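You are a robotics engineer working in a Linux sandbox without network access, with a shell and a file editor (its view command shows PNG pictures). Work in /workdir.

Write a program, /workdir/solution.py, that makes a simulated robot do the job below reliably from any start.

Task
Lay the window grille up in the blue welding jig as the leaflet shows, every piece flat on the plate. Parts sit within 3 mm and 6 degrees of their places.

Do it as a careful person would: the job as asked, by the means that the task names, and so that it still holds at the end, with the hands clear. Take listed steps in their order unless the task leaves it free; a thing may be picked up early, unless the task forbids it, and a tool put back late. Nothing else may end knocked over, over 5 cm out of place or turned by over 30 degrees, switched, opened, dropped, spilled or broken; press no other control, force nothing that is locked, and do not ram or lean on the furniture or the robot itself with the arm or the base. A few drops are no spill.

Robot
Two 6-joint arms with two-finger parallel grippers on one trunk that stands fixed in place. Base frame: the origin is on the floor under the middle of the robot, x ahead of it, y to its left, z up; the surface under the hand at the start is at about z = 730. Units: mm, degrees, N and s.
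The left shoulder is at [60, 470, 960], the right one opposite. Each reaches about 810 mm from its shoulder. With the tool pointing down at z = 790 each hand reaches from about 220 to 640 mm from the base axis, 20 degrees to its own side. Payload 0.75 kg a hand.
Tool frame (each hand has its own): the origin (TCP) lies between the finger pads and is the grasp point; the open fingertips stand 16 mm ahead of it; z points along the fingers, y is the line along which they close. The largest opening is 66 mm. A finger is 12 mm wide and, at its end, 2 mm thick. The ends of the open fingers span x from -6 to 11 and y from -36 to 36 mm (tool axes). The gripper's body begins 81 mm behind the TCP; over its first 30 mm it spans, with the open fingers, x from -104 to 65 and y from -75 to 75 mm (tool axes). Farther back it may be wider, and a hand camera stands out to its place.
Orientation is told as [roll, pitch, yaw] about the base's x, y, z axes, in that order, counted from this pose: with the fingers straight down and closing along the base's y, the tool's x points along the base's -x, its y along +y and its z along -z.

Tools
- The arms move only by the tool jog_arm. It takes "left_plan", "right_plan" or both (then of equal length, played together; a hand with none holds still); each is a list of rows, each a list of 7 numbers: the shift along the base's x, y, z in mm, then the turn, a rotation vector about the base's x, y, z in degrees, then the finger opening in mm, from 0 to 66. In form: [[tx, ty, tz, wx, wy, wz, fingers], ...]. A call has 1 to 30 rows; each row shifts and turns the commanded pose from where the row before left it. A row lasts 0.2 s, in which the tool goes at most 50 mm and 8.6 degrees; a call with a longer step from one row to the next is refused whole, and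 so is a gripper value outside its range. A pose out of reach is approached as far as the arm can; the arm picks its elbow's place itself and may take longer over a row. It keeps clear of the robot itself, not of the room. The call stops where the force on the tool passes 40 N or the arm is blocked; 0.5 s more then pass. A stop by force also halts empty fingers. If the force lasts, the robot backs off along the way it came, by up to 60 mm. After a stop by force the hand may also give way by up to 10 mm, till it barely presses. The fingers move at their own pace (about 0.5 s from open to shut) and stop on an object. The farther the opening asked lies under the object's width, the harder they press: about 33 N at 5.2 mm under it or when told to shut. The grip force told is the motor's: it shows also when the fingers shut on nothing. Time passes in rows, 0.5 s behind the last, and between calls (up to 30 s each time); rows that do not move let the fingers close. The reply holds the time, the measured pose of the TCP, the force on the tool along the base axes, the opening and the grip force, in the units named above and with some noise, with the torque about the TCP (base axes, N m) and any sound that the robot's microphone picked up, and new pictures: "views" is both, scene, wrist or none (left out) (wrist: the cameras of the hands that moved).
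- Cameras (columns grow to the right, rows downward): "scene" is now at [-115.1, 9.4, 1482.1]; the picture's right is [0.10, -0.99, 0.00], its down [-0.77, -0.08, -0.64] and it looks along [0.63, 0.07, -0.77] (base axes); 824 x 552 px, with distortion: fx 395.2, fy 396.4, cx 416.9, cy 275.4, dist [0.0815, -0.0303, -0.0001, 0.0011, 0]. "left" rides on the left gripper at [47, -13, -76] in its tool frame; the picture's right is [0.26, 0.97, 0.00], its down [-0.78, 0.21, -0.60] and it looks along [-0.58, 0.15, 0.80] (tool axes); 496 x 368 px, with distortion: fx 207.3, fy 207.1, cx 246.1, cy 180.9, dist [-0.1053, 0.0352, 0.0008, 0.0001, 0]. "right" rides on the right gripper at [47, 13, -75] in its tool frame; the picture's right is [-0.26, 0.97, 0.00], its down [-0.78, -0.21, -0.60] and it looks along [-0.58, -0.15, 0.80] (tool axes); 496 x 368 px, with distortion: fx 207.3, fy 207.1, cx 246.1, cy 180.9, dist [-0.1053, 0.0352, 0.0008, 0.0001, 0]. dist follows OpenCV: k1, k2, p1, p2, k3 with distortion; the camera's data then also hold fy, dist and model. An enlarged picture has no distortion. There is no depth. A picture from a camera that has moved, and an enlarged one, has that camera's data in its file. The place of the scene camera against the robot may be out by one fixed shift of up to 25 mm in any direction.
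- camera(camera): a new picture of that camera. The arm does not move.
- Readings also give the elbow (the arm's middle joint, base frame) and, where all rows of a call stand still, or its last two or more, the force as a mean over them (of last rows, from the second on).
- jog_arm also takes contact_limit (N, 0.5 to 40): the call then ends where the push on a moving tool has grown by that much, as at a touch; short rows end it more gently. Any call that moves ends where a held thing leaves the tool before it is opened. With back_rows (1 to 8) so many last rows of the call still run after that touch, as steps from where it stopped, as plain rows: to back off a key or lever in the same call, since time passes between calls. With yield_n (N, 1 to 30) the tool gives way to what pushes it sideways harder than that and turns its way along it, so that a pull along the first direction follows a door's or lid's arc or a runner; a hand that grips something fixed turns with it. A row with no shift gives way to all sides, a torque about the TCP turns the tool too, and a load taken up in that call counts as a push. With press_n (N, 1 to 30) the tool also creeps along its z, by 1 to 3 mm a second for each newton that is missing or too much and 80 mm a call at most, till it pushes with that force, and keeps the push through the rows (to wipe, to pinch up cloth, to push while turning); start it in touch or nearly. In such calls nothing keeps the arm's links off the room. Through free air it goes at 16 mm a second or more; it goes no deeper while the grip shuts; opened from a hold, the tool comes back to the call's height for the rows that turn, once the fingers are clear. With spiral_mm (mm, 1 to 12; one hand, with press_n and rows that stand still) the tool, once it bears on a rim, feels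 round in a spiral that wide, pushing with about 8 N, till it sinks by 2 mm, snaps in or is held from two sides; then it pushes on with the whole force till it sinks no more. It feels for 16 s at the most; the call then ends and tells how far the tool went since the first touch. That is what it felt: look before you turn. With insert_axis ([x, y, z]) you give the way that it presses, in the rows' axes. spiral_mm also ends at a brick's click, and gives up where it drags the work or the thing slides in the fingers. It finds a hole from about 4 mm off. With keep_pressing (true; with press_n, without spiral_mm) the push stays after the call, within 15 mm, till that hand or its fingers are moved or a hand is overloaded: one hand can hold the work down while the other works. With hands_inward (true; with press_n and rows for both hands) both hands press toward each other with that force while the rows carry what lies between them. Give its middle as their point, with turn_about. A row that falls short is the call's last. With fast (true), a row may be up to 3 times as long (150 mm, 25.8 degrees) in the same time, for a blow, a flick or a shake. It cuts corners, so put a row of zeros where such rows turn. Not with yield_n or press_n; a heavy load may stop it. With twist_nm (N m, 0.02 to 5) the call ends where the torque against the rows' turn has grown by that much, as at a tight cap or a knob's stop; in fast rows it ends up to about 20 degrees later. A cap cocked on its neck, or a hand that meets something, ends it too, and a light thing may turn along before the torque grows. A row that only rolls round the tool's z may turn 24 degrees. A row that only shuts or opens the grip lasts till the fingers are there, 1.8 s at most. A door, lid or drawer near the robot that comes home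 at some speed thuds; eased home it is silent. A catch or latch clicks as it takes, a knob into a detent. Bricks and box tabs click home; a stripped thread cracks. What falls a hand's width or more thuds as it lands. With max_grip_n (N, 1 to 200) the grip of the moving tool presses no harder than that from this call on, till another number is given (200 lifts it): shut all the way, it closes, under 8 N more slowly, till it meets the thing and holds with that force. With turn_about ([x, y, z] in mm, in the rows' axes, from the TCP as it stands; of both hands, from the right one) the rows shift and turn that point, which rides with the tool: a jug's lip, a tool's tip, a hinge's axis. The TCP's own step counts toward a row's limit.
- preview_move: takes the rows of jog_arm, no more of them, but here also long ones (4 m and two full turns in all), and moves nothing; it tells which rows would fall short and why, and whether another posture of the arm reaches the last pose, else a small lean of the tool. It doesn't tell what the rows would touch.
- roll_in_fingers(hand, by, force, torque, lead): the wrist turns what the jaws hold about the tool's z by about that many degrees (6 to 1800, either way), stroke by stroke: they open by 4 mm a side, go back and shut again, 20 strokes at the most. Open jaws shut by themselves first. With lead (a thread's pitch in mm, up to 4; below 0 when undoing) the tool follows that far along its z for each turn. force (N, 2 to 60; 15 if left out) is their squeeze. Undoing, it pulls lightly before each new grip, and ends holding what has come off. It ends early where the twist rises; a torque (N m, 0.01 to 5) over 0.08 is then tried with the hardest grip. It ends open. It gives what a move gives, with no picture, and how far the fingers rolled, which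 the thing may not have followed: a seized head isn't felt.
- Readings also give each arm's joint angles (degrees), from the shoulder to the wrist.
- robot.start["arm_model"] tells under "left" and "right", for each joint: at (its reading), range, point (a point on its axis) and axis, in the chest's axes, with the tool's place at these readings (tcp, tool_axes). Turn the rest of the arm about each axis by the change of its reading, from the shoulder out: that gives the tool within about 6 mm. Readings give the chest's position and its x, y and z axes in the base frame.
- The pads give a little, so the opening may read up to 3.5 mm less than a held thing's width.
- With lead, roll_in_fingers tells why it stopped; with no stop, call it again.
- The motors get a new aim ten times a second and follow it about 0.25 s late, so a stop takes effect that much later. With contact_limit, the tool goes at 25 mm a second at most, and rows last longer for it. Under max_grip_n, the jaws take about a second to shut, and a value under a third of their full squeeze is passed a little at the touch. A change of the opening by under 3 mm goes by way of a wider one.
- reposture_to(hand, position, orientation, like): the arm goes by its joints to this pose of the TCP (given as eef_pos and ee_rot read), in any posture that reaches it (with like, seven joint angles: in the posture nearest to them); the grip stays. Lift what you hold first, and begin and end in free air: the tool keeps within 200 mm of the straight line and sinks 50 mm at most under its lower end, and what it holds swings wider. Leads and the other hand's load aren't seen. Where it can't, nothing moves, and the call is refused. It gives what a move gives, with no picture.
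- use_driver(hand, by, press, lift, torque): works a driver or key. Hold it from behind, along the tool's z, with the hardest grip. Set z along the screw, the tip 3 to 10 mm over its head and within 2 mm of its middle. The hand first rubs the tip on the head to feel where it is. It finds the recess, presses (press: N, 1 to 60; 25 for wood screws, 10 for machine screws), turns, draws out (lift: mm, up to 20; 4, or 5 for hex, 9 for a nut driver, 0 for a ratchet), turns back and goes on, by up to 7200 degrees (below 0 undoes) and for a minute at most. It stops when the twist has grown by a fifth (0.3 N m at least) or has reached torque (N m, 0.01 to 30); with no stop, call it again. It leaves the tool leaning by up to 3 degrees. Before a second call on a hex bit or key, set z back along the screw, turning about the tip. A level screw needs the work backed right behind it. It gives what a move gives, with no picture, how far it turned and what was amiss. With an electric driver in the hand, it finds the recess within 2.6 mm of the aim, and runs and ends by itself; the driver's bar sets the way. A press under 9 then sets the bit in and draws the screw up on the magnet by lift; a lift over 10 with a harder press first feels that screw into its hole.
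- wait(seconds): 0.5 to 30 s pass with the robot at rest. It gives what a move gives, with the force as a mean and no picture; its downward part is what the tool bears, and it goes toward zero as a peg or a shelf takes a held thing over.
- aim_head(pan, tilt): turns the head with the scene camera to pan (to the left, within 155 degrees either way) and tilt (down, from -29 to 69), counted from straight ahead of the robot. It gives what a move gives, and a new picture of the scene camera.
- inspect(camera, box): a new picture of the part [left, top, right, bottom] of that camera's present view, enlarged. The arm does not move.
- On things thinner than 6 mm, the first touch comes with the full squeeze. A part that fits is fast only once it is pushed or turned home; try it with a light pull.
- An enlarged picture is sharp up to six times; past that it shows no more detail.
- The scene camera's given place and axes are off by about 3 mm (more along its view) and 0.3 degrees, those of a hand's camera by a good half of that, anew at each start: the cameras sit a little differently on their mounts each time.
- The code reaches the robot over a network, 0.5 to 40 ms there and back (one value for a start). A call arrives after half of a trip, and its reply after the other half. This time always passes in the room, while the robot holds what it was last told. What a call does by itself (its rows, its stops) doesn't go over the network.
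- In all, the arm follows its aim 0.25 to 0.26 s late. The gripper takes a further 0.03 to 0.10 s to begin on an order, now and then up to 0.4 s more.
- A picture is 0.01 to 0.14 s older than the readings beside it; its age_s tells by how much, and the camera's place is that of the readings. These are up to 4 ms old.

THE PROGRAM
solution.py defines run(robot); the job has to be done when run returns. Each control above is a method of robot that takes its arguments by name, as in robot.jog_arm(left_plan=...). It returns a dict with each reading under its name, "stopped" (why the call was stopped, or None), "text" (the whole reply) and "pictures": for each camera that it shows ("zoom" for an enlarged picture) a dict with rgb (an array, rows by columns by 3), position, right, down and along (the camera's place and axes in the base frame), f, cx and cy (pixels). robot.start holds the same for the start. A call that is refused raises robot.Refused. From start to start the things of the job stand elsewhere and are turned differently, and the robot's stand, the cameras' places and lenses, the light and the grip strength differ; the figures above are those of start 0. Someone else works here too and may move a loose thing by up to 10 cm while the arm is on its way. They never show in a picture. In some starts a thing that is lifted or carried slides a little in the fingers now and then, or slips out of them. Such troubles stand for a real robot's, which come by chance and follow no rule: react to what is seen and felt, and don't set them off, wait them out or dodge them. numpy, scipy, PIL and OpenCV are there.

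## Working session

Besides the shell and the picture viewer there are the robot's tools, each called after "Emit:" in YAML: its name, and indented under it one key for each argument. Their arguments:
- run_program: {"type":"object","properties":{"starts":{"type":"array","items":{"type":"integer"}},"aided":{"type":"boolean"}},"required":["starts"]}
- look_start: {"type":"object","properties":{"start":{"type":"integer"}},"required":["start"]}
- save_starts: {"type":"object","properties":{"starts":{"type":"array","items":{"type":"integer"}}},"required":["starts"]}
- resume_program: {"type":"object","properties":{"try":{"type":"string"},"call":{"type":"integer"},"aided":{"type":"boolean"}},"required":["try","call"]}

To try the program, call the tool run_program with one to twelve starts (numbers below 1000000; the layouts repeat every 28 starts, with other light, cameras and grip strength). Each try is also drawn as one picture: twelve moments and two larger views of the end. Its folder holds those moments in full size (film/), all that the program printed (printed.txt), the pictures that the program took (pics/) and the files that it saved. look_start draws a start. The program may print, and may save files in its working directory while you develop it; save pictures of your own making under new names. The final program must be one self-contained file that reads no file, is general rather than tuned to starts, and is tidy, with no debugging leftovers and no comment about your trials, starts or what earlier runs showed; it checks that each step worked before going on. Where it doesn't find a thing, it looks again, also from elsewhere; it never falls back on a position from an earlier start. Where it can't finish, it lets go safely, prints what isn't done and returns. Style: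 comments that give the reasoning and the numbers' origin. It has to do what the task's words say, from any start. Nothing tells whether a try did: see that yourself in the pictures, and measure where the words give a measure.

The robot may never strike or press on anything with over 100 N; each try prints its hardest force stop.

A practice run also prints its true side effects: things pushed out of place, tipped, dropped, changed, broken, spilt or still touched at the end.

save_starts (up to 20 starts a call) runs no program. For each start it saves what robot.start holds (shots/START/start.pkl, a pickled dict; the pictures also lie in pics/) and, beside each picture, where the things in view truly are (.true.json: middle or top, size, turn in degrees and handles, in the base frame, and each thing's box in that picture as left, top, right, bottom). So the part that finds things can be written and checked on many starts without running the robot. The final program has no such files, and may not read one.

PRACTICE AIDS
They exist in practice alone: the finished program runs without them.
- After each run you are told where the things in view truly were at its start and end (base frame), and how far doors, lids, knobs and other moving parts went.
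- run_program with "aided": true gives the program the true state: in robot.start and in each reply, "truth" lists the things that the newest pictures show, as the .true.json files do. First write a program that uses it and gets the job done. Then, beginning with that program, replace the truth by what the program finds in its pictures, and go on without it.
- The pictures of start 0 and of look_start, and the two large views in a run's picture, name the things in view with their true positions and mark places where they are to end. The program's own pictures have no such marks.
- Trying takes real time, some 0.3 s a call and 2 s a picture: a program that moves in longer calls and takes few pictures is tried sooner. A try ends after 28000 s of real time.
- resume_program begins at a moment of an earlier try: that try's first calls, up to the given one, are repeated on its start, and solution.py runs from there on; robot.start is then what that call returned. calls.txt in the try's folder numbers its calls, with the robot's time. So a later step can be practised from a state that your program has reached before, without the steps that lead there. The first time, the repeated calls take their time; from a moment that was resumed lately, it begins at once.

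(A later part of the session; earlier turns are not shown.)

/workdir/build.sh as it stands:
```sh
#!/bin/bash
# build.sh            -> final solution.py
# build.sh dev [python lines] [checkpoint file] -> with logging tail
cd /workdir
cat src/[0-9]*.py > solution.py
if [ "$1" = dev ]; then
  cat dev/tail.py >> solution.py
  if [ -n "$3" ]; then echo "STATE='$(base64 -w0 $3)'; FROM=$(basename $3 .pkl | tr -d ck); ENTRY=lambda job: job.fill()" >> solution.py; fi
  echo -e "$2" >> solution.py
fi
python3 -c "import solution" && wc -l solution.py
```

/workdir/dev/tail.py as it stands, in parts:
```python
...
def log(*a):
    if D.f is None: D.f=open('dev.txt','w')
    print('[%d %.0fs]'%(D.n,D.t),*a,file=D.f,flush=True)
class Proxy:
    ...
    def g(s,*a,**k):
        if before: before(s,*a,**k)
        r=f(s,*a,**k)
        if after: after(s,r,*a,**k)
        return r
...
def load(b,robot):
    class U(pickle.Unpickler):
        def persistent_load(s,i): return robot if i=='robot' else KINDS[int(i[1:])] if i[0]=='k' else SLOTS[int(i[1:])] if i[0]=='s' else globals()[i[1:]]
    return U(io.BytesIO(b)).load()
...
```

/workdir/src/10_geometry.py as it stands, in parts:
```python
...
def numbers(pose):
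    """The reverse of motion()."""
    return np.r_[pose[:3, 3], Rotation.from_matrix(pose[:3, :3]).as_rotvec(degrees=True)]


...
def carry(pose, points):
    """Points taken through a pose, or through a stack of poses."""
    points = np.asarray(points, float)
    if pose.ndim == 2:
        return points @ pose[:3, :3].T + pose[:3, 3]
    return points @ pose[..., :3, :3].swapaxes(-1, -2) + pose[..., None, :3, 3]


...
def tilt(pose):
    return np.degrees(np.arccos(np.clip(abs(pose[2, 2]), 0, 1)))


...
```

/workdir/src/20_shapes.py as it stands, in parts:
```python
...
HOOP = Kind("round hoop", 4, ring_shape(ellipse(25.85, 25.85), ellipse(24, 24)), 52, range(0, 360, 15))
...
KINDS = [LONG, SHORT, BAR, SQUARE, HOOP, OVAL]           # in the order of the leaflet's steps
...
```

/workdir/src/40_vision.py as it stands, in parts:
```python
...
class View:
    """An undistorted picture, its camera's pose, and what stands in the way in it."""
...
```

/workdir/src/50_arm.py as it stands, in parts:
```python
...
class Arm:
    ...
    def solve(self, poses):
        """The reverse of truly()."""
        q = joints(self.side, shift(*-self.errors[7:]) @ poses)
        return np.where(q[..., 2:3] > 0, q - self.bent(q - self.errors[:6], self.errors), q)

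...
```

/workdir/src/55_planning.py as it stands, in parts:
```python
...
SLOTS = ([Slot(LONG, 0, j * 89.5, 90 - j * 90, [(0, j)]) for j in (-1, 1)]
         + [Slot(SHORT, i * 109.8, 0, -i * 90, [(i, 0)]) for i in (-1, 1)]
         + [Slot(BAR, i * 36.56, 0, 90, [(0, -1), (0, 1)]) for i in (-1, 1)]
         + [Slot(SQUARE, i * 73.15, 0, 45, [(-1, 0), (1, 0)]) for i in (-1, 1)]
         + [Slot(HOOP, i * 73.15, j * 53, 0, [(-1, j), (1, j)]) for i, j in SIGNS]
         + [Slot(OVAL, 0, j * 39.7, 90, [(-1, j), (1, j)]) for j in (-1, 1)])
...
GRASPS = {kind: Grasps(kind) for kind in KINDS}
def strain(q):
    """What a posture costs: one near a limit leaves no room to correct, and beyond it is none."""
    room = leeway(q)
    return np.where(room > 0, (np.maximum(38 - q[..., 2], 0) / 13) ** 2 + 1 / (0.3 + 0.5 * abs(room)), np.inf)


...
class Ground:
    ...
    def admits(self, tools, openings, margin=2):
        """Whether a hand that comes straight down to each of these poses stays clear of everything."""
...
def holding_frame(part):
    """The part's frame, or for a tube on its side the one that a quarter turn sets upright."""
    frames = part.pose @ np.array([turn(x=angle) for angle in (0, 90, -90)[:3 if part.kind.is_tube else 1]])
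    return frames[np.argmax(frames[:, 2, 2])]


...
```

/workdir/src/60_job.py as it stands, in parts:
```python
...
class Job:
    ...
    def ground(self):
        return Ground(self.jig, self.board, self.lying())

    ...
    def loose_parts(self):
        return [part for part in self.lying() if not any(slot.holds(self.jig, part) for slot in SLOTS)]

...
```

```bash
cd /workdir && cat src/60_job.py
```

```text
# ----------------------------------------------------------------------------------------------
# The job.
# ----------------------------------------------------------------------------------------------

TABLE_Z = 730.0
PARKING = {side: shift(300, np.sign(shoulder[1]) * 520, 1050) @ DOWN for side, shoulder in SHOULDERS.items()}
RELAY = 6.0                              # what it costs to put a part down on the way and take it up again
ON_BOARD = spread((1, 1, 0.01), (0.01, 0.01, 0.25))      # doubt of the jig between two looks


def footprint(points, margin):
    """The outline from above of some points, widened by a margin."""
    return cv2.convexHull((points[:, None, :2] + ellipse(margin, margin, 12)).reshape(-1, 2).astype(np.float32))


def meets(outline, kind, pose):
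    return cv2.intersectConvexConvex(outline, footprint(carry(pose, kind.shape.points), 0.1))[0] > 0


class Job:
    def __init__(self, robot):
        self.robot, self.parts = robot, []
        self.arms = [Arm(robot, side) for side in SHOULDERS]
        self.head = self.jig = self.board = self.home = None
        self.checked = False                 # whether the whole bench was looked at since the last move

    # ---- What is known

    @property
    def safe_z(self):
        """The top of a filled jig, and 30 mm for the sag of an arm on its way."""
        return self.jig[2, 3] + 50

    def lying(self):
        return [part for part in self.parts if all(arm.part is not part for arm in self.arms)]

    def ground(self):
        return Ground(self.jig, self.board, self.lying())

    def bodies(self, but=None):
        return [(part.kind.shape, part.pose) for part in self.lying() if part is not but]

    def on_jig(self, part):
        local = carry(inv(self.jig), part.pose[:3, 3])
        return abs(local[0]) < 145 and abs(local[1]) < 125 and local[2] > 5

    def empty_slots(self):
        return [slot for slot in SLOTS if not any(slot.holds(self.jig, part) for part in self.lying())]

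    def loose_parts(self):
        return [part for part in self.lying() if not any(slot.holds(self.jig, part) for slot in SLOTS)]

    def jig_body(self):
        """The jig with all that lies in it, in its own frame."""
        return JIG + [(part.kind.shape, inv(self.jig) @ part.pose) for part in self.lying() if self.on_jig(part)]

    def jig_is_at(self, pose):
        for part in [part for part in self.lying() if self.on_jig(part)]:
            part.pose = pose @ inv(self.jig) @ part.pose
        self.jig = pose

    # ---- Looking

    def park(self, but=None):
        """Takes the arms out of each other's way and out of the scene camera's view."""
        for arm in self.arms:
            if arm is not but and norm(gap(arm.reading, PARKING[arm.side])[:3]) > 40:
                arm.travel(arm.truly(joints(arm.side, PARKING[arm.side])), self.safe_z + 10)

    def find_bench(self):
        for arm in self.arms:
            arm.take_command(PARKING[arm.side])
        for pan, tilt_down in ((0, 50), (0, 44), (8, 54), (-8, 47)):
            self.head = Head(self.robot, pan, tilt_down)
            view = self.head.survey()
            bench = find_bench(view, TABLE_Z)
            if bench is not None:
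                self.jig, self.board = bench
                self.head.pose, self.home = view.pose, self.jig
                return view
        raise Trouble("the jig is nowhere to be seen")

    def calibrate(self, arm):
        """Shows an arm the jig from postures as unlike each other as can be, well above everything."""
        count, to_side = 3000, np.sign(SHOULDERS[arm.side][1])
        places = RANDOM.uniform((330, 0, 110), (600, 380, 190), (count, 3)) * (1, to_side, 1) + (0, 0, self.jig[2, 3])
        tools = flat_poses(*places.T, RANDOM.uniform(-180, 180, count)) @ DOWN
        tools[:, :3, :3] = (Rotation.from_rotvec(RANDOM.uniform(-25, 25, (count, 3)), degrees=True).as_matrix()
                            @ tools[:, :3, :3])
        sight = carry(inv(tools @ arm.mount), self.jig[None, :3, 3])[:, 0]
        q = arm.solve(tools)
        good = (unit(sight) @ unit(np.array([0, -0.25, 1])) > 0.9) & (norm(sight, axis=1) < 380) & (leeway(q) > 10)
        tools, q = tools[good], q[good] * (3, 3, 2, 1.5, 1.5, 0.7)
        self.park(but=arm)
        learnt = 0
        for _ in range(3):
            chosen = [RANDOM.integers(len(q))]
            while len(chosen) < 6:
                chosen.append(np.argmax(norm(q[:, None] - q[chosen], axis=2).min(1)))
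            shots = []
            for i in sorted(chosen, key=lambda i: q[i, 5]):
                arm.travel(tools[i], self.safe_z + 30)
                shots.append((arm.picture(), arm.q))
            arm.fit_mount([picture for picture, _ in shots])
            learnt += sum(arm.learn(arm.view(*shot), JIG, self.jig) is not None for shot in shots)
            if learnt >= 5:
                return
        raise Trouble("the %s hand's camera does not find the jig" % arm.side)

    def survey(self, view=None):
        """Looks at the whole bench: checks what is known and searches for what is missing."""
        self.park()
        view, self.checked = view or self.head.survey(), True
        self.refind_jig(view)
        known, self.parts = self.parts, []
        for part in known:
            view.cover = placed(JIG, self.jig) + [(other.kind.shape, other.pose) for other in known if other is not part]
            doubt = spread((1.5, 1.5, 0.3), (0.3, 0.3, 1.5))
            fit = Fit(part.kind.body, part.pose, doubt, [view])
            if fit.support > 0.55:
                part.pose = fit.pose
                self.parts.append(part)
        view.cover = []
        view.mute(BOARD, self.board)
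        view.mute(self.jig_body(), self.jig)
        view.mute_bare()

        def region(pixels):
            spots = view.at_height(pixels, self.jig[2, 3])
            local = abs(carry(inv(self.jig), spots))
            return ((local[:, 0] > 150) | (local[:, 1] > 130)) & (spots[:, 0] > 220) & (spots[:, 0] < 880)

        muted = []
        for _ in range(3):
            wanted = {kind: kind.count - sum(part.kind is kind for part in self.parts) for kind in KINDS}
            if not any(wanted.values()):
                break
            for part in self.parts[len(muted):]:
                view.mute(part.kind.body, part.pose)
                muted.append(part)
            taken = [(part.kind, part.pose) for part in self.parts]
            self.parts += [Part(kind, fit.pose) for kind, fit in find_parts(view, self.board, wanted, region, taken)]

    def refind_jig(self, view):
        fit = Fit(self.jig_body(), self.jig, ON_BOARD, [view])
        if fit.support < 0.55:
            fit = max([fit] + [Fit(self.jig_body(), self.jig, k * ON_BOARD, [view]) for k in (5, 12)], key=worth)
        if fit.support < 0.5:
            raise Trouble("the jig is not where it was")
        self.jig_is_at(fit.pose)

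    def look_at_jig(self, arm):
        """A view from the scene camera and one from the hand, and the jig as the arm sees it.

        The scene camera is set by the jig too, so that all of this agrees with the arm's own errors.
        """
        hand = arm.look()
        load = [] if arm.part is None else placed(arm.part.kind.body, arm.pose @ inv(arm.grasp))
        scene = self.head.look(carry(self.jig, corners((-145, 145), (-125, 125), (-SLAB, 50))), arm.body() + load)
        self.refind_jig(scene)
        hand.cover += load
        jig = arm.learn(hand, self.jig_body(), self.jig)
        jig = self.jig if jig is None else jig
        scene.pose = jig @ inv(self.jig) @ scene.pose
        hand.cover = placed(finger_body(arm.width), arm.pose) + placed(self.jig_body(), jig)
        scene.cover = arm.body() + placed(self.jig_body(), jig)
        return jig, [hand, scene]

    def measure_grasp(self, arm, views, doubts):
        """Where the part truly lies in the hand; it may have turned as the fingers shut, or slid since."""
        tool = arm.pose
        guess, fits = tool @ inv(arm.grasp), []
        level = turn(z=heading(tool @ turn(z=90)) - 90)             # y is across the fingers and z up
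        for wider in (1, 2.5, 5):
            doubt = spread(np.multiply(doubts[:3], (wider, 1, wider)), wider * np.array(doubts[3:]), level)
            fits.append(Fit(arm.part.kind.body, guess, about_point(doubt, carry(tool, TIP), guess), views))
            fit = max(fits, key=worth)
            if fit.support > 0.65:
                break
        if fit.support < 0.5:
            raise Trouble("the %s does not show in the hand" % arm.part.kind.name)
        arm.part.pose = arm.part.kind.upright(fit.pose)
        arm.grasp = inv(arm.part.pose) @ tool

    # ---- Taking up and putting down

    def pick(self, arm, part, number, tool):
        grasps, grasp = GRASPS[part.kind], inv(part.pose) @ tool
        self.park(but=arm)
        arm.opening = round(float(grasps.openings[number]), 1)
        arm.travel(shift(z=32) @ tool, self.safe_z)
        # Someone may have moved the part meanwhile. The hand's camera sees little of a tube's ends.
        others = placed(JIG, self.jig) + self.bodies(but=part)
        if part.kind.is_tube:
            scene = self.head.look(carry(part.pose, part.kind.shape.points), arm.body() + others)
            fit = Fit(part.kind.body, part.pose, spread((3, 3, 0.3), (0.3, 0.3, 1.5)), [scene])
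            if fit.support < 0.5:
                raise Trouble("the %s is not where it was" % part.kind.name)
            part.pose = fit.pose
        hand = arm.look()
        hand.cover += others
        doubt = spread((1, 3, 2), (1, 1, 1.5), part.pose) if part.kind.is_tube else spread((3, 3, 2), (2, 2, 4))
        fit = Fit(part.kind.body, part.pose, doubt, [hand])
        if fit.support < 0.5:
            raise Trouble("the %s is not under the hand" % part.kind.name)
        tool = fit.pose @ grasp
        arm.home_in(tool, 20)
        arm.sink(tool)
        if arm.miss(tool)[2] < -4:
            raise Trouble("the fingers do not get down beside the %s" % part.kind.name)
        # Shutting centres the part between the fingers.
        grasp = inv(fit.pose) @ arm.pose
        grasp = grasp @ shift(y=(carry(inv(grasp), carry(inv(fit.pose) @ tool, TIP)))[1])
        arm.fingers(0)
        if not -5 < arm.width - grasps.widths[number] < 9:
            raise Trouble("the fingers missed the %s" % part.kind.name)
        arm.part, arm.grasp = part, grasp
        arm.rise(self.safe_z)
        plain = grasps.plain[number]
        self.measure_grasp(arm, [arm.look()], (1.5, 0.8, 1.5, 2, 3, 1) if plain else (2, 2, 2, 10, 5, 3))

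    def release(self, arm, room):
        """Opens by so much and rises clear of the part."""
        arm.fingers(min(arm.width + 2 + room, OPEN))
        arm.part.pose = arm.pose @ inv(arm.grasp)
        arm.part = None

    def put_down(self, arm, slots, jig, keep_free):
        """Lays the part on a free spot from which it can best go on to one of these slots."""
        kind, ground = arm.part.kind, self.ground()
        for outline in keep_free:
            ground.paint(outline[:, 0], self.jig[2, 3] + 5)
        spots, costs = free_spots(kind, ground, self.board, self.jig, 1500)
        tools = spots @ arm.grasp
        costs += strain(arm.solve(tools)) + abs(arm.solve(tools) - arm.q).max(1) / 150
        costs[~ground.admits(tools, arm.width + 14)] = np.inf
        best = np.argsort(costs)[:min(np.isfinite(costs).sum(), 250)]
        if len(best) == 0:
            raise Trouble("there is no room to put the %s down" % kind.name)
        # If no arm can go straight on from a spot, the one nearer the middle is the better.
        onward = 2 * RELAY + norm(spots[best, :2, 3] - (380, 0), axis=1) / 40
        grasps = GRASPS[kind]
        for other in self.arms:
            later = self.onward_costs(other, kind, slots, jig) + grasps.costs
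            few = np.argsort(later + RELAY * ~grasps.plain)[:24]
            picks = spots[best, None, None] @ (kind.spins[::3 if kind.is_round else 1, None] @ grasps.poses[few])
            onward = np.minimum(onward, (strain(other.solve(picks)) + later[few]).min((1, 2)))
        spot = spots[best[np.argmin(costs[best] + onward)]]
        tool = spot @ arm.grasp
        arm.travel(shift(z=22) @ tool, self.safe_z)
        arm.sink(tool)
        part = arm.part
        self.release(arm, 12)
        part.pose = levelled(part.pose, spot[2, 3])
        arm.rise(self.safe_z)

    def onward_costs(self, arm, kind, slots, jig):
        """For each grasp, what it costs to get the part from this hand into one of the slots."""
        grasps = GRASPS[kind]
        ground = Ground(jig, self.board, [Part(part.kind, jig @ inv(self.jig) @ part.pose)
                                          for part in self.lying() if part not in self.loose_parts()])
        costs = np.full(len(grasps.poses), RELAY)
        for slot in slots:
            laying = laying_costs(arm, slot, jig, grasps.poses[grasps.plain], ground, self.head.pose[:3, 3])
            costs[grasps.plain] = np.minimum(costs[grasps.plain], laying.min((0, 1)))
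        return costs

    # ---- Laying a part in the jig

    def best_way(self, arm, slots):
        """The cheapest way into a slot for the part as the hand holds it: cost, slot, row of poses."""
        ground, options = self.ground(), []
        for slot in slots:
            costs = laying_costs(arm, slot, self.jig, arm.grasp[None], ground, self.head.pose[:3, 3])[..., 0]
            tools = self.jig @ slot.ways[:, 0] @ slot.kind.spins[:, None] @ arm.grasp
            costs += abs(arm.solve(tools) - arm.q).max(-1) / 300
            spin, way = np.unravel_index(np.argmin(costs), costs.shape)
            options.append((costs[spin, way], slot, slot.ways[way] @ slot.kind.spins[spin]))
        return min(options, key=lambda option: option[0])

    def in_hand(self, arm):
        """Looks anew. Gives the jig as the arm sees it, and the held part's pose in the jig's frame."""
        jig, views = self.look_at_jig(arm)
        self.measure_grasp(arm, views, (2, 0.7, 1, 1, 2, 0.7))
        return jig, inv(jig) @ arm.part.pose

    def lead_in(self, arm, slot, way):
        """Leads the held part along its way and tells whether it has got in between its neighbours."""
        kind = slot.kind
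        lift = 38 - carry(way[0], kind.shape.points)[:, 2].min() if kind.is_tube else 22
        arm.travel(self.jig @ shift(z=lift) @ way[0] @ arm.grasp, self.safe_z)
        jig, _ = self.in_hand(arm)
        tools = jig @ way @ arm.grasp
        arm.home_in(tools[0], lift - 13)
        arm.sink(tools[0])
        if kind is BAR:
            # Pins have next to no chamfer, so a bar is set right once more just over them.
            arm.slide(*tools[1:-1], pace=3)
            along = (jig @ slot.place)[:3, 0]
            last = shift(*-along * (along @ arm.miss(tools[-1])[:3])) @ tools[-1]
            arm.home_in(last, 9.5)
            arm.slide(last, pace=3)
        else:
            arm.slide(*tools[1:], pace=3)
        for tries_left in (3, 2, 1, 0):
            jig, local = self.in_hand(arm)
            inside, lack = slot.misfit(np.eye(4), local)[2] < slot.depth, gap(local, way[-1])
            if inside and (kind is not LONG or abs(lack[0]) < 1) or not tries_left:
                return inside
            # Nothing in the jig sets a long tube lengthwise, so it is drawn along till it is right.
            # A part that has sat down on something is slid over its place, and drops in as it passes.
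            lack = lack * [1, 0, 0, 0, 0, 0] if inside else np.r_[lack[:2] + 1.5 * unit(lack[:2]), 0, 0, 0, lack[5]]
            arm.slide(jig @ nudged(local, lack) @ arm.grasp, pace=2)

    def lay(self, arm, slot, way):
        part = arm.part
        for _ in range(3):
            if self.lead_in(arm, slot, way):
                break
        else:
            raise Trouble("the %s does not go into its place" % part.kind.name)
        self.release(arm, 12 if part.kind.is_tube else 7)
        arm.rise(self.jig[2, 3] + 42)
        self.parts.remove(part)
        try:
            jig, views = self.look_at_jig(arm)
        finally:
            self.parts.append(part)
        place = jig @ shift(*slot.place[:3, 3]) @ turn(z=heading(way[-1]))
        fits = [Fit(part.kind.body, place, spread((1, 1, 0.2), (0.2, 0.2, 1.5)), views),
                Fit(part.kind.body, shift(z=5) @ place, spread((3, 3, 5), 3 if part.kind.is_tube else 6), views)]
        fit = fits[1] if fits[1].support > fits[0].support + 0.06 else fits[0]
        part.pose = part.kind.upright(self.jig @ inv(jig) @ fit.pose)
        if fit.support < 0.5:
            raise Trouble("the %s does not show in the jig" % part.kind.name)

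    def advance(self, parts, jig, keep_free=()):
        """Takes the part that is easiest to get into its slot with the jig there, and lays it in the
        slot or nearer to it. If outlines are to be kept free, it is only put down outside them."""
        ground, options, lay = self.ground(), [], not keep_free
        slots = [slot for slot in self.empty_slots() if slot.kind is parts[0].kind]
        for arm in self.arms:
            onward = self.onward_costs(arm, parts[0].kind, slots, jig)
            options += [(*best_pick(arm, part, ground, RELAY if part.on_side or not lay else onward), arm, part)
                        for part in parts]
        cost, number, tool, arm, part = min(options, key=lambda option: option[0] + 3 * option[4].failures)
        if not np.isfinite(cost):
            raise Trouble("no hand can get at a %s" % part.kind.name)
        part.failures, self.checked = part.failures + 1, False
        self.pick(arm, part, number, tool)
        cost, slot, way = self.best_way(arm, slots)
        if lay and GRASPS[part.kind].plain[number] and not part.on_side and cost < RELAY:
            self.lay(arm, slot, way)
        else:
            self.put_down(arm, slots, jig, keep_free)
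            part.failures -= 1

    # ---- Moving the jig

    def work_pose(self):
        """Square before the robot, with the far tube's place at x = 515, the most that the arms reach."""
        yaw = 90 * round(heading(self.jig) / 90)
        return shift(515 - (90 if yaw % 180 else 108), np.clip(self.jig[1, 3], -12, 12), self.jig[2, 3]) @ turn(z=yaw)

    def in_the_way(self, goal):
        """The parts that the jig would run into, or come too near for the fingers; and the room it needs."""
        there = carry(goal, PLATE.points)
        swept = np.r_[there, carry(self.jig, PLATE.points)]
        outlines = [footprint(swept, 3), footprint(there, 16)]
        parts = [part for part in self.lying()
                 if not self.on_jig(part) and any(meets(outline, part.kind, part.pose) for outline in outlines)]
        return parts, [footprint(swept, 12), footprint(there, 26)]

    def block_grasp(self, arm, goal):
        """The tool's pose on the jig, in the jig's frame: astride the nearest block on the arm's side.

        The block is held by its ends and the hand leans outward, which keeps clear of a tube behind it.
        """
        to_side = np.sign(SHOULDERS[arm.side][1])
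        places = [self.jig @ place for place in BLOCK_PLACES]
        block = min((place for place in places if abs(place[0, 0]) > 0.7), key=lambda p: p[0, 3] - to_side * p[1, 3])
        block = inv(self.jig) @ block @ turn(z=-90 * to_side * np.sign(block[0, 0]))
        grasps = np.array([block @ shift(-1.5, 0, 1.5 + 5 * np.sin(np.radians(lean))) @ turn(y=-lean) @ DOWN @ shift(*-TIP)
                           for lean in range(22, 46, 2)])
        costs = strain(arm.solve(self.jig @ grasps)) + strain(arm.solve(goal @ grasps)) + 0.15 * np.arange(len(grasps))
        if not np.isfinite(costs.min()):
            raise Trouble("the %s hand does not reach the jig" % arm.side)
        return grasps[np.argmin(costs)]

    def move_jig(self, goal):
        """Both hands slide the jig over the board."""
        grasps, self.checked = {arm: self.block_grasp(arm, goal) for arm in self.arms}, False
        for arm, grasp in grasps.items():
            arm.opening = 50.0
            arm.travel(shift(z=40) @ self.jig @ grasp, self.safe_z)
            jig = arm.learn(arm.look(), self.jig_body(), self.jig)
            if jig is None:
                raise Trouble("the hand's camera does not show the jig")
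            arm.home_in(jig @ grasp, 26)
            arm.sink(jig @ grasp)
            grasps[arm] = inv(self.jig) @ arm.pose
        for arm in self.arms:
            arm.fingers(0)
            if abs(arm.width - 35) > 4:
                raise Trouble("the fingers missed the jig's block")
        # The soft arms fall behind by the jig's drag, so they go on till it is there.
        for _ in range(4):
            way = gap(self.jig, goal)
            if norm(way[:2]) < 4 and abs(way[5]) < 1.5:
                break
            count = int(norm(way[:2]) / 7) + 2
            poses = scattered(self.jig, np.outer(np.arange(1, count + 1) / count, way))
            play({arm: arm.rows(arm.solve(poses @ grasp)) for arm, grasp in grasps.items()})
            was, now = (np.array([carry(pose, TIP) for pose in hands])[:, :2]
                        for hands in ([self.jig @ grasp for grasp in grasps.values()], [arm.pose for arm in grasps]))
            swing = np.angle(complex(*(now[0] - now[1])) / complex(*(was[0] - was[1])), deg=True)
            self.jig_is_at(shift(*now.mean(0)) @ turn(z=swing) @ shift(*-was.mean(0)) @ self.jig)
        play({arm: arm.rows(np.tile(arm.q, (3, 1)), afresh=True) for arm in self.arms})        # lets the strain go
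        for arm in self.arms:
            arm.fingers(50)
        for arm in self.arms:
            arm.rise(self.safe_z)

    # ---- The whole

    def bring_jig(self, goal):
        """One step toward having the jig at a pose. Tells whether it was there already."""
        way = gap(self.jig, goal)
        if norm(way[:2]) < 12 and abs(way[5]) < 4:
            return True
        parts, room = self.in_the_way(goal)
        if parts:
            self.advance(parts[:1], goal, room)
        elif not self.checked:
            self.survey()
        else:
            self.move_jig(goal)
            self.survey()
        return False

    def step(self):
        """Does the next thing that is needed. Tells whether the job was done already."""
        slots = self.empty_slots()
        if not slots:
            if self.checked:
                return self.bring_jig(self.home)
            self.survey()
        elif self.bring_jig(self.work_pose()):
            parts = [part for part in self.loose_parts() if part.kind is slots[0].kind]
            strays = [part for part in self.loose_parts() if self.on_jig(part)]
            if len(strays) > 1 or strays and strays[0] not in parts:
                self.advance([max(strays, key=lambda part: part.pose[2, 3])], self.jig,
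                             [footprint(carry(self.jig, PLATE.points), 20)])
            elif parts:
                self.advance(strays or parts, self.jig)
            else:
                raise Trouble("a %s is nowhere to be seen" % slots[0].kind.name)
        return False

    def let_go(self, arm):
        """Leaves an arm empty and above everything, whatever it was about."""
        if arm.part is not None and arm.width < 0.5:
            arm.part = None
        if arm.part is None and arm.opening == 0:
            arm.fingers(min(arm.width + 12, OPEN))
        arm.rise(self.safe_z)
        if arm.astray:
            arm.take_command(shift(z=20) @ arm.reading)
        if arm.part is not None:
            self.put_down(arm, [], self.jig, [footprint(carry(self.jig, PLATE.points), 20)])

    def persist(self, step, troubles):
        """Repeats a step till it tells that it is done. After trouble, starts afresh from what is seen."""
        tidy = True
        for _ in range(120):
            try:
                if not tidy:
                    for arm in self.arms:
                        self.let_go(arm)
                    self.survey()
                    tidy = True
                if step():
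                    return True
            except (Trouble, self.robot.Refused) as trouble:
                print("Trouble:", trouble)
                tidy, troubles = False, troubles - 1
                if troubles < 0:
                    break
        return False

    def work(self):
        view = self.find_bench()
        self.survey(view)
        for arm in self.arms:
            self.calibrate(arm)
        self.fill()

    def fill(self):
        print("done" if self.persist(self.step, 6) else "not done")


def run(robot):
    Job(robot).work()
```

```bash
cd /workdir && cat dev/go.sh dev/dbg.py dev/t1.py dev/t7.py; ls dev runs; tail -30 runs/018_start0/dev.txt | cut -c1-250
```

```text
#!/bin/bash
# usage: go.sh test.py args : runs a test with all src modules loaded
t=$1; shift; cat /workdir/src/[0-9]*.py /workdir/dev/dbg.py $t > /tmp/_go_$$.py; PYTHONPATH=$PYTHONPATH:/workdir/dev python3 /tmp/_go_$$.py "$@"; rm /tmp/_go_$$.py
import json,pickle,time,sys,glob,os
from scipy.optimize import least_squares
np.set_printoptions(suppress=True,precision=2,linewidth=200,floatmode='fixed',sign=' ')
def overlay(view,items,scale=1,im=None):
    if im is None: im=cv2.resize(view.rgb[:,:,::-1],None,fx=scale,fy=scale,interpolation=cv2.INTER_CUBIC)
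    for body,pose,col in items:
        p,t=view.marks(body,pose,2.0)
        if len(p)==0: continue
        for u in (view.pixels(carry(pose,p))+.5)*scale-.5: cv2.circle(im,(int(round(u[0]*8)),int(round(u[1]*8))),6,col,-1,cv2.LINE_AA,3)
    return im
def truth(s):
    return json.load(open(f'/workdir/shots/{s%28}/pics/000_scene.true.json'))['things']
class Fake: pass
def fake_world(s):
    rb=Fake(); rb.start=pickle.load(open(f'/workdir/shots/{s}/start.pkl','rb'))
    arms=[Arm(rb,sd) for sd in('left','right')]
    tr=truth(s); T=lambda t:shift(*t['centre'])@turn(z=t['yaw'])
    jig=T([t for t in tr if t['name']=='welding jig'][0])
    b=[t for t in tr if t['name']=='white job board']; board=shift(563,b[0]['centre'][1] if b else 10,742)@turn(z=90)
    parts=[Part(k,T(t)) for t in tr for k in KINDS if k.name==t['name']]
    return arms,jig,board,parts
for s in map(int,sys.argv[1:]):
    L=pickle.load(open(f'/workdir/runs/009_start{s}/log.pkl','rb'))
    ps=[r['pictures']['zoom'] for n,k,c,r in L if n=='inspect' and k['camera']=='scene']
    t0=time.time(); P=stitched(ps); v=View(P,given_pose(P))
    jig,board=find_bench(v,730); t1=time.time()
    tr=truth(s); tj=[t for t in tr if t['name']=='welding jig'][0]
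    off=jig[:3,3]-tj['centre']
    def region(px):
        p=carry(inv(jig),v.at_height(px,jig[2,3])); w=v.at_height(px,jig[2,3])
        return ((abs(p[:,0])>150)|(abs(p[:,1])>130))&(w[:,0]>220)&(w[:,0]<830)&(abs(w[:,1])<640)
    v.mute(BOARD,board); v.mute(JIG,jig); v.mute_bare()
    F=find_parts(v,board,{k:k.count for k in KINDS},region,[]); print(s,'time %.0f %.0f'%(t1-t0,time.time()-t1),len(F))
    for k,f in F:
        c=[t for t in tr if t['name']==k.name]; t=min(c,key=lambda t:norm(f.pose[:3,3]-off-t['centre']))
        if k.is_tube: print('  %-10s'%k.name[:10],(f.pose[:3,3]-off-t['centre']).round(0).astype(int),'t%.0f/%.0f s%.2f'%(tilt(f.pose),t['tilt'],f.support),end='')
    print()
print({k.name:(len(g.poses),g.plain.sum()) for k,g in GRASPS.items()})
arms,jig,board,parts=fake_world(0)
for yaw,x,y in[(-90,415,0),(-90,430,0),(-90,445,0),(-90,430,30),(0,410,0),(0,425,0)]:
    jig=shift(x,y,754)@turn(z=yaw); done=[]; row=[]; t0=time.time()
    for sl in SLOTS:
        G=Ground(jig,board,done); g=GRASPS[sl.kind]; r=[]
        for a in arms:
            c=laying_costs(a,sl,jig,g.poses[g.plain],G).min((0,1))+g.costs[g.plain]; r.append('%.1f'%c.min() if np.isfinite(c.min()) else '-')
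        row.append(sl.kind.name[:1]+'/'.join(r)); done.append(Part(sl.kind,jig@sl.place))
    print(yaw,x,y,' '.join(row),'t%.1f'%(time.time()-t0))
for s in range(28):
    arms,jig,board,parts=fake_world(s); G=Ground(jig,board,parts); row=[]; t0=time.time()
    for p in parts:
        c,i,T=min((best_pick(a,p,G,0) for a in arms),key=lambda r:r[0])
        if c>5:
            if i is None: row.append(p.kind.name[:8]+' NONE'); continue
            g=GRASPS[p.kind]; R=g.poses[i]
            row.append('%s c%.0f roll%.0f tilt%.0f w%d x%.0f'%(p.kind.name[:8],c,np.degrees(np.arcsin(R[2,1])),tilt(R),g.widths[i],carry(R,TIP)[0]))
    if row: print(s,'; '.join(row))
dev:
an1.py
an2.py
an3.py
an4.py
an5.py
b1.py
base0.py
calarm.pkl
calarm.py
calarm2.py
caljig.py
dbg.py
e1.py
e2.py
e3.py
e4.py
e5.py
e6.py
fake.py
fing.pkl
fing.py
fing2.py
go.sh
kin0.py
left_id.npz
mont.py
plot.py
right_id.npz
servo0.py
st.py
t1.py
t2.py
t3.py
t4.py
t5.py
t6.py
t7.py
tail.py
u1.py
u2.py
u3.py
u4.py
vis0.py
x1.py
x2.py
x3.py
x4.py
xarm.py

runs:
002_start1
004_start0
005_start2
006_start2
007_start2
008_start2
009_start0
009_start2
009_start5
009_start8
010_start8
011_start8
012_start8
013_start8
014_start8
015_start0
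016_start0
017_start0
018_start0
[536 837s] LAY right HOOP [ 73.2  53.0] side [-0.7  0.7] q [  63.4   62.7   53.9  -23.0   41.0 -128.0]
[537 842s]    travel miss [ 4.0  5.4  6.2  1.1 -0.4  0.0]
[539 842s]    jig: hand s0.70 seen 1482 arm-world [ 0.3 -0.2  1.5 -0.3 -0.3  0.1] jig [428.2  -0.1  89.7]
[539 842s]    fit grasp s [ 81   0] seen 443 d [ 0.0  0.1 -0.9  0.1 -0.5  0.0] sd [ 0.1  0.1  0.2  0.4  0.5  0.7] #45
[539 842s]    tip in part [-0.1  1.0  2.3] roll 0.4 lean 20.3
[539 842s]    in hand: off [-3.3  2.3 21.3 -8.4 -7.8 -0.1] top 38.3
[540 844s]    slide 1 miss [-4.7 -3.3 -5.6 -1.0  0.1  0.2] F [ -7.8 -13.7   0.9] w 50.4
[541 845s]    slide 1 miss [ 1.2 -0.8  1.2  0.7 -0.0 -0.2] F [-0.5 -2.4  1.9] w 50.4
[542 846s]    slide 1 miss [-0.5 -0.4 -0.9  0.2 -0.1 -0.1] F [ 0.7  3.0  3.2] w 50.4
[543 846s]    slide 1 miss [-1.5  0.3 -0.6 -0.0  0.3  0.0] F [ 1.6  1.8  2.7] w 50.4
[544 847s]    slide 1 miss [ 1.4  0.7  1.2  0.1 -0.2  0.4] F [ 0.2 -1.5  2.8] w 50.4
[545 852s]    slide 3 miss [-0.7 -0.1  1.2 -0.4 -0.0  0.2] F [ -9.6 -16.9   1.0] w 50.4
[547 852s]    jig: hand s0.70 seen 1172 arm-world [ 0.1 -0.4  1.1 -0.2 -0.3  0.0] jig [428.2  -0.2  89.8]
[547 852s]    fit grasp s [ 84   0] seen 443 d [ 0.1  0.0  0.3  0.1 -0.1  0.0] sd [ 0.1  0.1  0.2  0.4  0.4  0.7] #46
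[547 852s]    tip in part [-0.1  1.1  2.0] roll 0.4 lean 20.2
[547 852s]    in hand: off [-0.2 -0.6 -0.6 -0.1 -0.4 -0.2] top 11.6
[547 852s] LEAD True
[548 853s]    fingers 59.4 -> 59.5 grip 0.0
[551 854s]    jig: hand s0.70 seen 1848 arm-world [ 0.1 -0.4  1.1 -0.2 -0.3  0.1] jig [428.2  -0.1  89.8]
[551 854s]    fit laid s [ 82  49] seen 379 d [ 0.6  0.1  0.1  0.0 -0.0  0.2] sd [ 0.1  0.1  0.2  0.2  0.2  1.4] #47
[551 854s]    fit laid s [ 84  24] seen 468 d [ 0.5  0.1 -4.2 -0.1  1.6  0.3] sd [ 0.1  0.1  0.3  0.7  0.6  2.7] #48
[551 854s] RESULT HOOP ok [ 0.6  0.0  0.2] [ 0.1 -0.6  0.1]
[551 854s] checkpoint
[551 854s] TROUBLE no hand can get at a round hoop
[551 854s]    fit last s [ 84  24] seen 468 d [ 0.5  0.1 -4.2 -0.1  1.6  0.3] sd [ 0.1  0.1  0.3  0.7  0.6  2.7] #49
[554 867s]    travel miss [ 0.9  0.4 -1.8  0.2  0.3 -0.1]
[560 867s] survey jig [428.3  -0.1 769.9   0.1   0.1  89.8] 14 OVAL(407,-228,768 y-120 t1) OVAL(510,-191,768 y-3 t1) HOOP(763,-131,765 y66 t39) empty 3
[560 867s] checkpoint
[560 867s] TROUBLE no hand can get at a round hoop
[560 867s]    fit last s [ 56] seen 308 d [-1.9  0.6 -0.0  0.3 -0.1  0.1] sd [ 0.3  0.2  0.3  0.3  0.3  1.4] #50
```

View /workdir/start0/pics/000_scene.png

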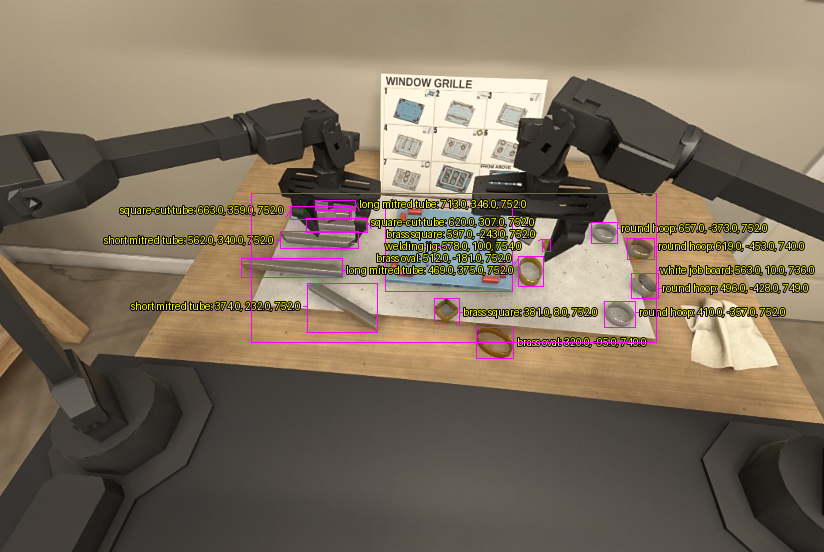

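```bash
cd /workdir && cat >> dev/dbg.py <<'EOF'
import io
def load_ck(path):
    class U(pickle.Unpickler):
        def persistent_load(s,i): return None if i=='robot' else KINDS[int(i[1:])] if i[0]=='k' else SLOTS[int(i[1:])] if i[0]=='s' else globals()[i[1:]]
        def find_class(s,m,n): return globals()[n] if n in('Job','Arm','Part','Head','View') else super().find_class(m,n)
    return U(open(path,'rb')).load()
def load_f(path):
    L=pickle.load(open(path,'rb')); return [View(d,d['pose']) for d in L[:-3]],L[-3],L[-2],L[-1]
EOF
cat > /tmp/a.py <<'EOF'
j=load_ck('runs/018_start0/ck551.pkl')
for p in j.loose_parts(): print(p.kind.name,numbers(p.pose),tilt(p.pose), carry(p.pose,p.kind.shape.points)[:,2].min())
print(numbers(j.board))
p=[p for p in j.loose_parts() if p.kind is HOOP][0]
G=j.ground(); g=GRASPS[HOOP]
tools=holding_frame(p)@p.kind.spins[:,None]@g.poses
for a in j.arms:
    s=strain(a.solve(tools)); print(a.side,np.isfinite(s).sum())
    i=np.nonzero(np.isfinite(s)); 
    if len(i[0]): print(G.admits(tools[i],g.openings[i[1]]).sum())
EOF
dev/go.sh /tmp/a.py; grep -h survey runs/01[5-8]_start0/dev.txt | cut -c1-600; python3 - <<'EOF'
import json
for s in range(28):
    tr=json.load(open(f'/workdir/shots/{s}/pics/000_scene.true.json'))['things']
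    print(s,[(t['name'][:9],t['centre'],t.get('tilt')) for t in tr if t.get('tilt',0)>1])
EOF
```

```text
brass oval [ 407.39 -227.51  768.09    0.77   -0.95 -120.13] 1.0062514635032855 757.6302098790682
brass oval [ 509.96 -191.41  768.03   -0.48   -0.76   -3.18] 0.894638150606107 757.4718677403152
round hoop [ 763.20 -131.26  765.15   19.77   35.37   57.58] 38.751278546144434 741.2014422374524
[560.14  -0.10 757.94  -0.01  -0.01  90.15]
left 0
right 0
[9 5s] survey jig [576.2  -0.0 769.9   0.0   0.0  90.1] 14 LONG(466,365,768 y89 t0) LONG(710,337,768 y-97 t0) SHORT(371,222,768 y61 t0) BAR(617,297,768 y90 t0) SHORT(559,331,768 y-91 t0) OVAL(317,-106,756 y-119 t0) BAR(661,350,768 y-89 t0) OVAL(510,-191,768 y-3 t0) HOOP(656,-383,768 y63 t0) HOOP(408,-368,768 y-146 t0) HOOP(618,-464,756 y-9 t0) HOOP(763,-131,765 y66 t39) SQUARE(596,-254,768 y115 t0) SQUARE(379,-3,768 y48 t0) empty 14
[129 254s] survey jig [428.3  -0.1 769.9   0.0   0.0  89.8] 14 LONG(466,365,768 y89 t1) LONG(710,337,768 y-97 t1) SHORT(415,324,768 y90 t0) BAR(617,298,768 y90 t0) SHORT(559,331,768 y-91 t1) OVAL(407,-228,768 y-120 t1) BAR(661,350,768 y-89 t1) OVAL(510,-191,768 y-3 t1) HOOP(656,-383,768 y63 t0) HOOP(408,-368,768 y-146 t0) HOOP(618,-464,756 y-9 t0) HOOP(763,-131,765 y66 t39) SQUARE(596,-254,768 y115 t0) SQUARE(282,215,756 y-1 t0) empty 14
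[216 366s] survey jig [428.6  -0.1 769.9   0.1   0.1  89.8] 14 BAR(617,297,768 y90 t0) SHORT(559,331,768 y-91 t0) OVAL(407,-228,768 y-120 t1) BAR(660,350,768 y-89 t0) OVAL(510,-191,768 y-3 t1) HOOP(656,-383,768 y63 t1) HOOP(408,-368,768 y-146 t1) HOOP(618,-464,756 y-9 t1) HOOP(763,-131,765 y66 t39) SQUARE(596,-254,768 y115 t0) SQUARE(282,215,756 y-1 t1) SHORT(501,290,768 y89 t0) empty 12
[457 720s] survey jig [428.4  -0.2 769.9   0.0   0.0  89.8] 14 OVAL(407,-228,768 y-120 t1) BAR(542,241,768 y45 t0) OVAL(510,-191,768 y-3 t1) HOOP(656,-383,768 y63 t1) HOOP(408,-368,768 y-146 t1) HOOP(618,-463,756 y-9 t1) HOOP(763,-131,765 y66 t39) SQUARE(596,-254,768 y115 t0) SQUARE(282,215,756 y-1 t1) empty 9
[522 798s] survey jig [428.5  -0.3 769.9   0.0   0.1  89.8] 14 OVAL(407,-228,768 y-120 t1) BAR(517,286,768 y60 t0) OVAL(510,-192,768 y-3 t1) HOOP(656,-383,768 y63 t1) HOOP(408,-368,768 y-147 t1) HOOP(618,-463,756 y-9 t1) HOOP(763,-131,765 y66 t39) SQUARE(596,-254,768 y115 t1) SQUARE(282,215,756 y-1 t1) empty 9
[585 880s] survey jig [428.5  -0.5 769.9   0.1   0.1  89.8] 14 OVAL(407,-228,768 y-120 t1) BAR(556,247,768 y-135 t0) OVAL(510,-192,768 y-3 t1) HOOP(656,-384,768 y63 t1) HOOP(408,-368,768 y-147 t1) HOOP(618,-463,756 y-9 t1) HOOP(763,-131,765 y66 t39) SQUARE(596,-254,768 y115 t1) SQUARE(282,215,756 y-1 t1) empty 9
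[652 960s] survey jig [428.6  -0.5 769.9   0.1   0.1  89.8] 14 OVAL(408,-228,768 y-120 t1) BAR(556,246,768 y-135 t0) OVAL(510,-192,768 y-3 t1) HOOP(656,-384,768 y63 t1) HOOP(408,-368,768 y-147 t1) HOOP(617,-463,756 y-9 t1) HOOP(763,-131,765 y66 t39) SQUARE(596,-254,768 y115 t1) SQUARE(282,215,756 y-1 t1) empty 9
[718 1041s] survey jig [428.6  -0.6 769.9   0.1   0.1  89.8] 14 OVAL(408,-228,768 y-120 t1) BAR(557,323,768 y-120 t0) OVAL(510,-192,768 y-3 t1) HOOP(656,-384,768 y63 t1) HOOP(408,-368,768 y-147 t1) HOOP(618,-463,756 y-9 t1) HOOP(763,-131,765 y66 t39) SQUARE(596,-254,768 y115 t1) SQUARE(282,215,756 y-1 t2) empty 9
[560 867s] survey jig [428.3  -0.1 769.9   0.1   0.1  89.8] 14 OVAL(407,-228,768 y-120 t1) OVAL(510,-191,768 y-3 t1) HOOP(763,-131,765 y66 t39) empty 3
0 [('round hoo', [496.0, -428.0, 749.0], 24)]
1 [('brass squ', [352.0, -303.0, 748.0], 27)]
2 [('long mitr', [330.0, 243.0, 747.0], 9)]
3 [('long mitr', [327.0, 349.0, 746.0], 9), ('round hoo', [350.0, -92.0, 748.0], 20), ('brass squ', [351.0, -298.0, 748.0], 24)]
4 [('short mit', [336.0, 179.0, 749.0], 6), ('round hoo', [346.0, -356.0, 747.0], 17), ('round hoo', [612.0, -527.0, 750.0], 26), ('brass squ', [352.0, -428.0, 748.0], 21)]
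5 [('short mit', [335.0, 123.0, 740.0], 90), ('square-cu', [342.0, 325.0, 749.0], 7)]
6 [('short mit', [345.0, 146.0, 750.0], 7), ('round hoo', [351.0, -260.0, 748.0], 21), ('round hoo', [624.0, -484.0, 748.0], 19)]
7 [('long mitr', [771.0, 306.0, 751.0], 6), ('long mitr', [345.0, 366.0, 748.0], 13)]
8 [('square-cu', [331.0, 240.0, 740.0], 90), ('round hoo', [524.0, -429.0, 749.0], 23), ('brass squ', [351.0, -208.0, 748.0], 23), ('brass ova', [349.0, 80.0, 749.0], 14)]
9 [('long mitr', [305.0, 334.0, 740.0], 90)]
10 [('round hoo', [535.0, -495.0, 746.0], 14), ('round hoo', [626.0, -477.0, 750.0], 26), ('brass ova', [351.0, -300.0, 749.0], 16)]
11 [('short mit', [349.0, 259.0, 750.0], 10), ('brass ova', [348.0, -147.0, 749.0], 13)]
12 [('square-cu', [338.0, 146.0, 749.0], 7), ('round hoo', [532.0, -425.0, 750.0], 27)]
13 [('short mit', [352.0, 321.0, 750.0], 14), ('round hoo', [638.0, -478.0, 749.0], 24), ('brass squ', [356.0, -346.0, 750.0], 25)]
14 [('short mit', [347.0, 300.0, 749.0], 11)]
15 [('brass squ', [353.0, -311.0, 749.0], 21)]
16 []
17 [('long mitr', [353.0, 382.0, 750.0], 9), ('square-cu', [356.0, 116.0, 751.0], 9)]
18 [('round hoo', [356.0, -287.0, 750.0], 25), ('brass squ', [354.0, -115.0, 749.0], 23)]
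19 [('long mitr', [353.0, 5.0, 750.0], 13), ('brass ova', [768.0, -326.0, 751.0], 17)]
20 [('short mit', [336.0, 330.0, 740.0], 90), ('short mit', [333.0, 125.0, 748.0], 8), ('round hoo', [572.0, -426.0, 750.0], 27), ('brass ova', [327.0, -160.0, 746.0], 9)]
21 [('square-cu', [770.0, 322.0, 751.0], 10), ('round hoo', [343.0, -233.0, 747.0], 16)]
22 [('short mit', [345.0, 213.0, 750.0], 8), ('round hoo', [595.0, -525.0, 750.0], 27), ('brass ova', [343.0, -183.0, 748.0], 12)]
23 [('brass ova', [352.0, 11.0, 749.0], 19)]
24 [('long mitr', [345.0, 152.0, 748.0], 14), ('round hoo', [348.0, -412.0, 747.0], 18), ('brass ova', [349.0, -101.0, 749.0], 14)]
25 [('round hoo', [350.0, 19.0, 748.0], 20), ('round hoo', [527.0, -430.0, 749.0], 22), ('brass squ', [354.0, -341.0, 748.0], 31)]
26 [('square-cu', [338.0, 38.0, 747.0], 11), ('brass ova', [630.0, -503.0, 746.0], 10)]
27 []
```

```bash
cd /workdir && df -h . | tail -1; du -sh runs shots; ls runs/018_start0/pics | head; cat runs/018_start0/pics/$(ls runs/018_start0/pics | grep json | head -1); ls runs/009_start0; python3 -c "
import pickle
L=pickle.load(open('/workdir/runs/009_start0/log.pkl','rb'))
for n,k,c,r in L[:12]: print(n,k if n=='inspect' else '',r['time'],[ (p['rgb'].shape,p['f']) for p in r['pictures'].values()])
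"
```

```text
/dev/vda        252G  2.2G   79G   3% /
656M	runs
95M	shots
351_zoom.json
351_zoom.png
358_zoom.json
358_zoom.png
359_zoom.json
359_zoom.png
368_zoom.json
368_zoom.png
370_zoom.json
370_zoom.png
{"position": [-114.0, -0.2, 1482.8], "right": [-0.0016, -1.0, 0.0], "down": [-0.7669, 0.0012, -0.6417], "along": [0.6417, -0.001, -0.7669], "f": 1774.2, "cx": 418.4, "cy": 202.9, "age_s": 0.02}calls.txt
film
film.png
log.pkl
pics
printed.txt
solution.py
jog_arm  4.5 []
aim_head  5.6 [((552, 824, 3), 395.2)]Traceback (most recent call last):
  File "<string>", line 4, in <module>
    for n,k,c,r in L[:12]: print(n,k if n=='inspect' else '',r['time'],[ (p['rgb'].shape,p['f']) for p in r['pictures'].values()])
                                                             ~^^^^^^^^
KeyError: 'time'
```

```bash
cd /workdir && ./build.sh dev "def run(robot):\n    job=Job(robot)\n    for arm in job.arms: arm.take_command(PARKING[arm.side])\n    Head(robot,0,50).survey()\n"
```

```text
1931 solution.py
```

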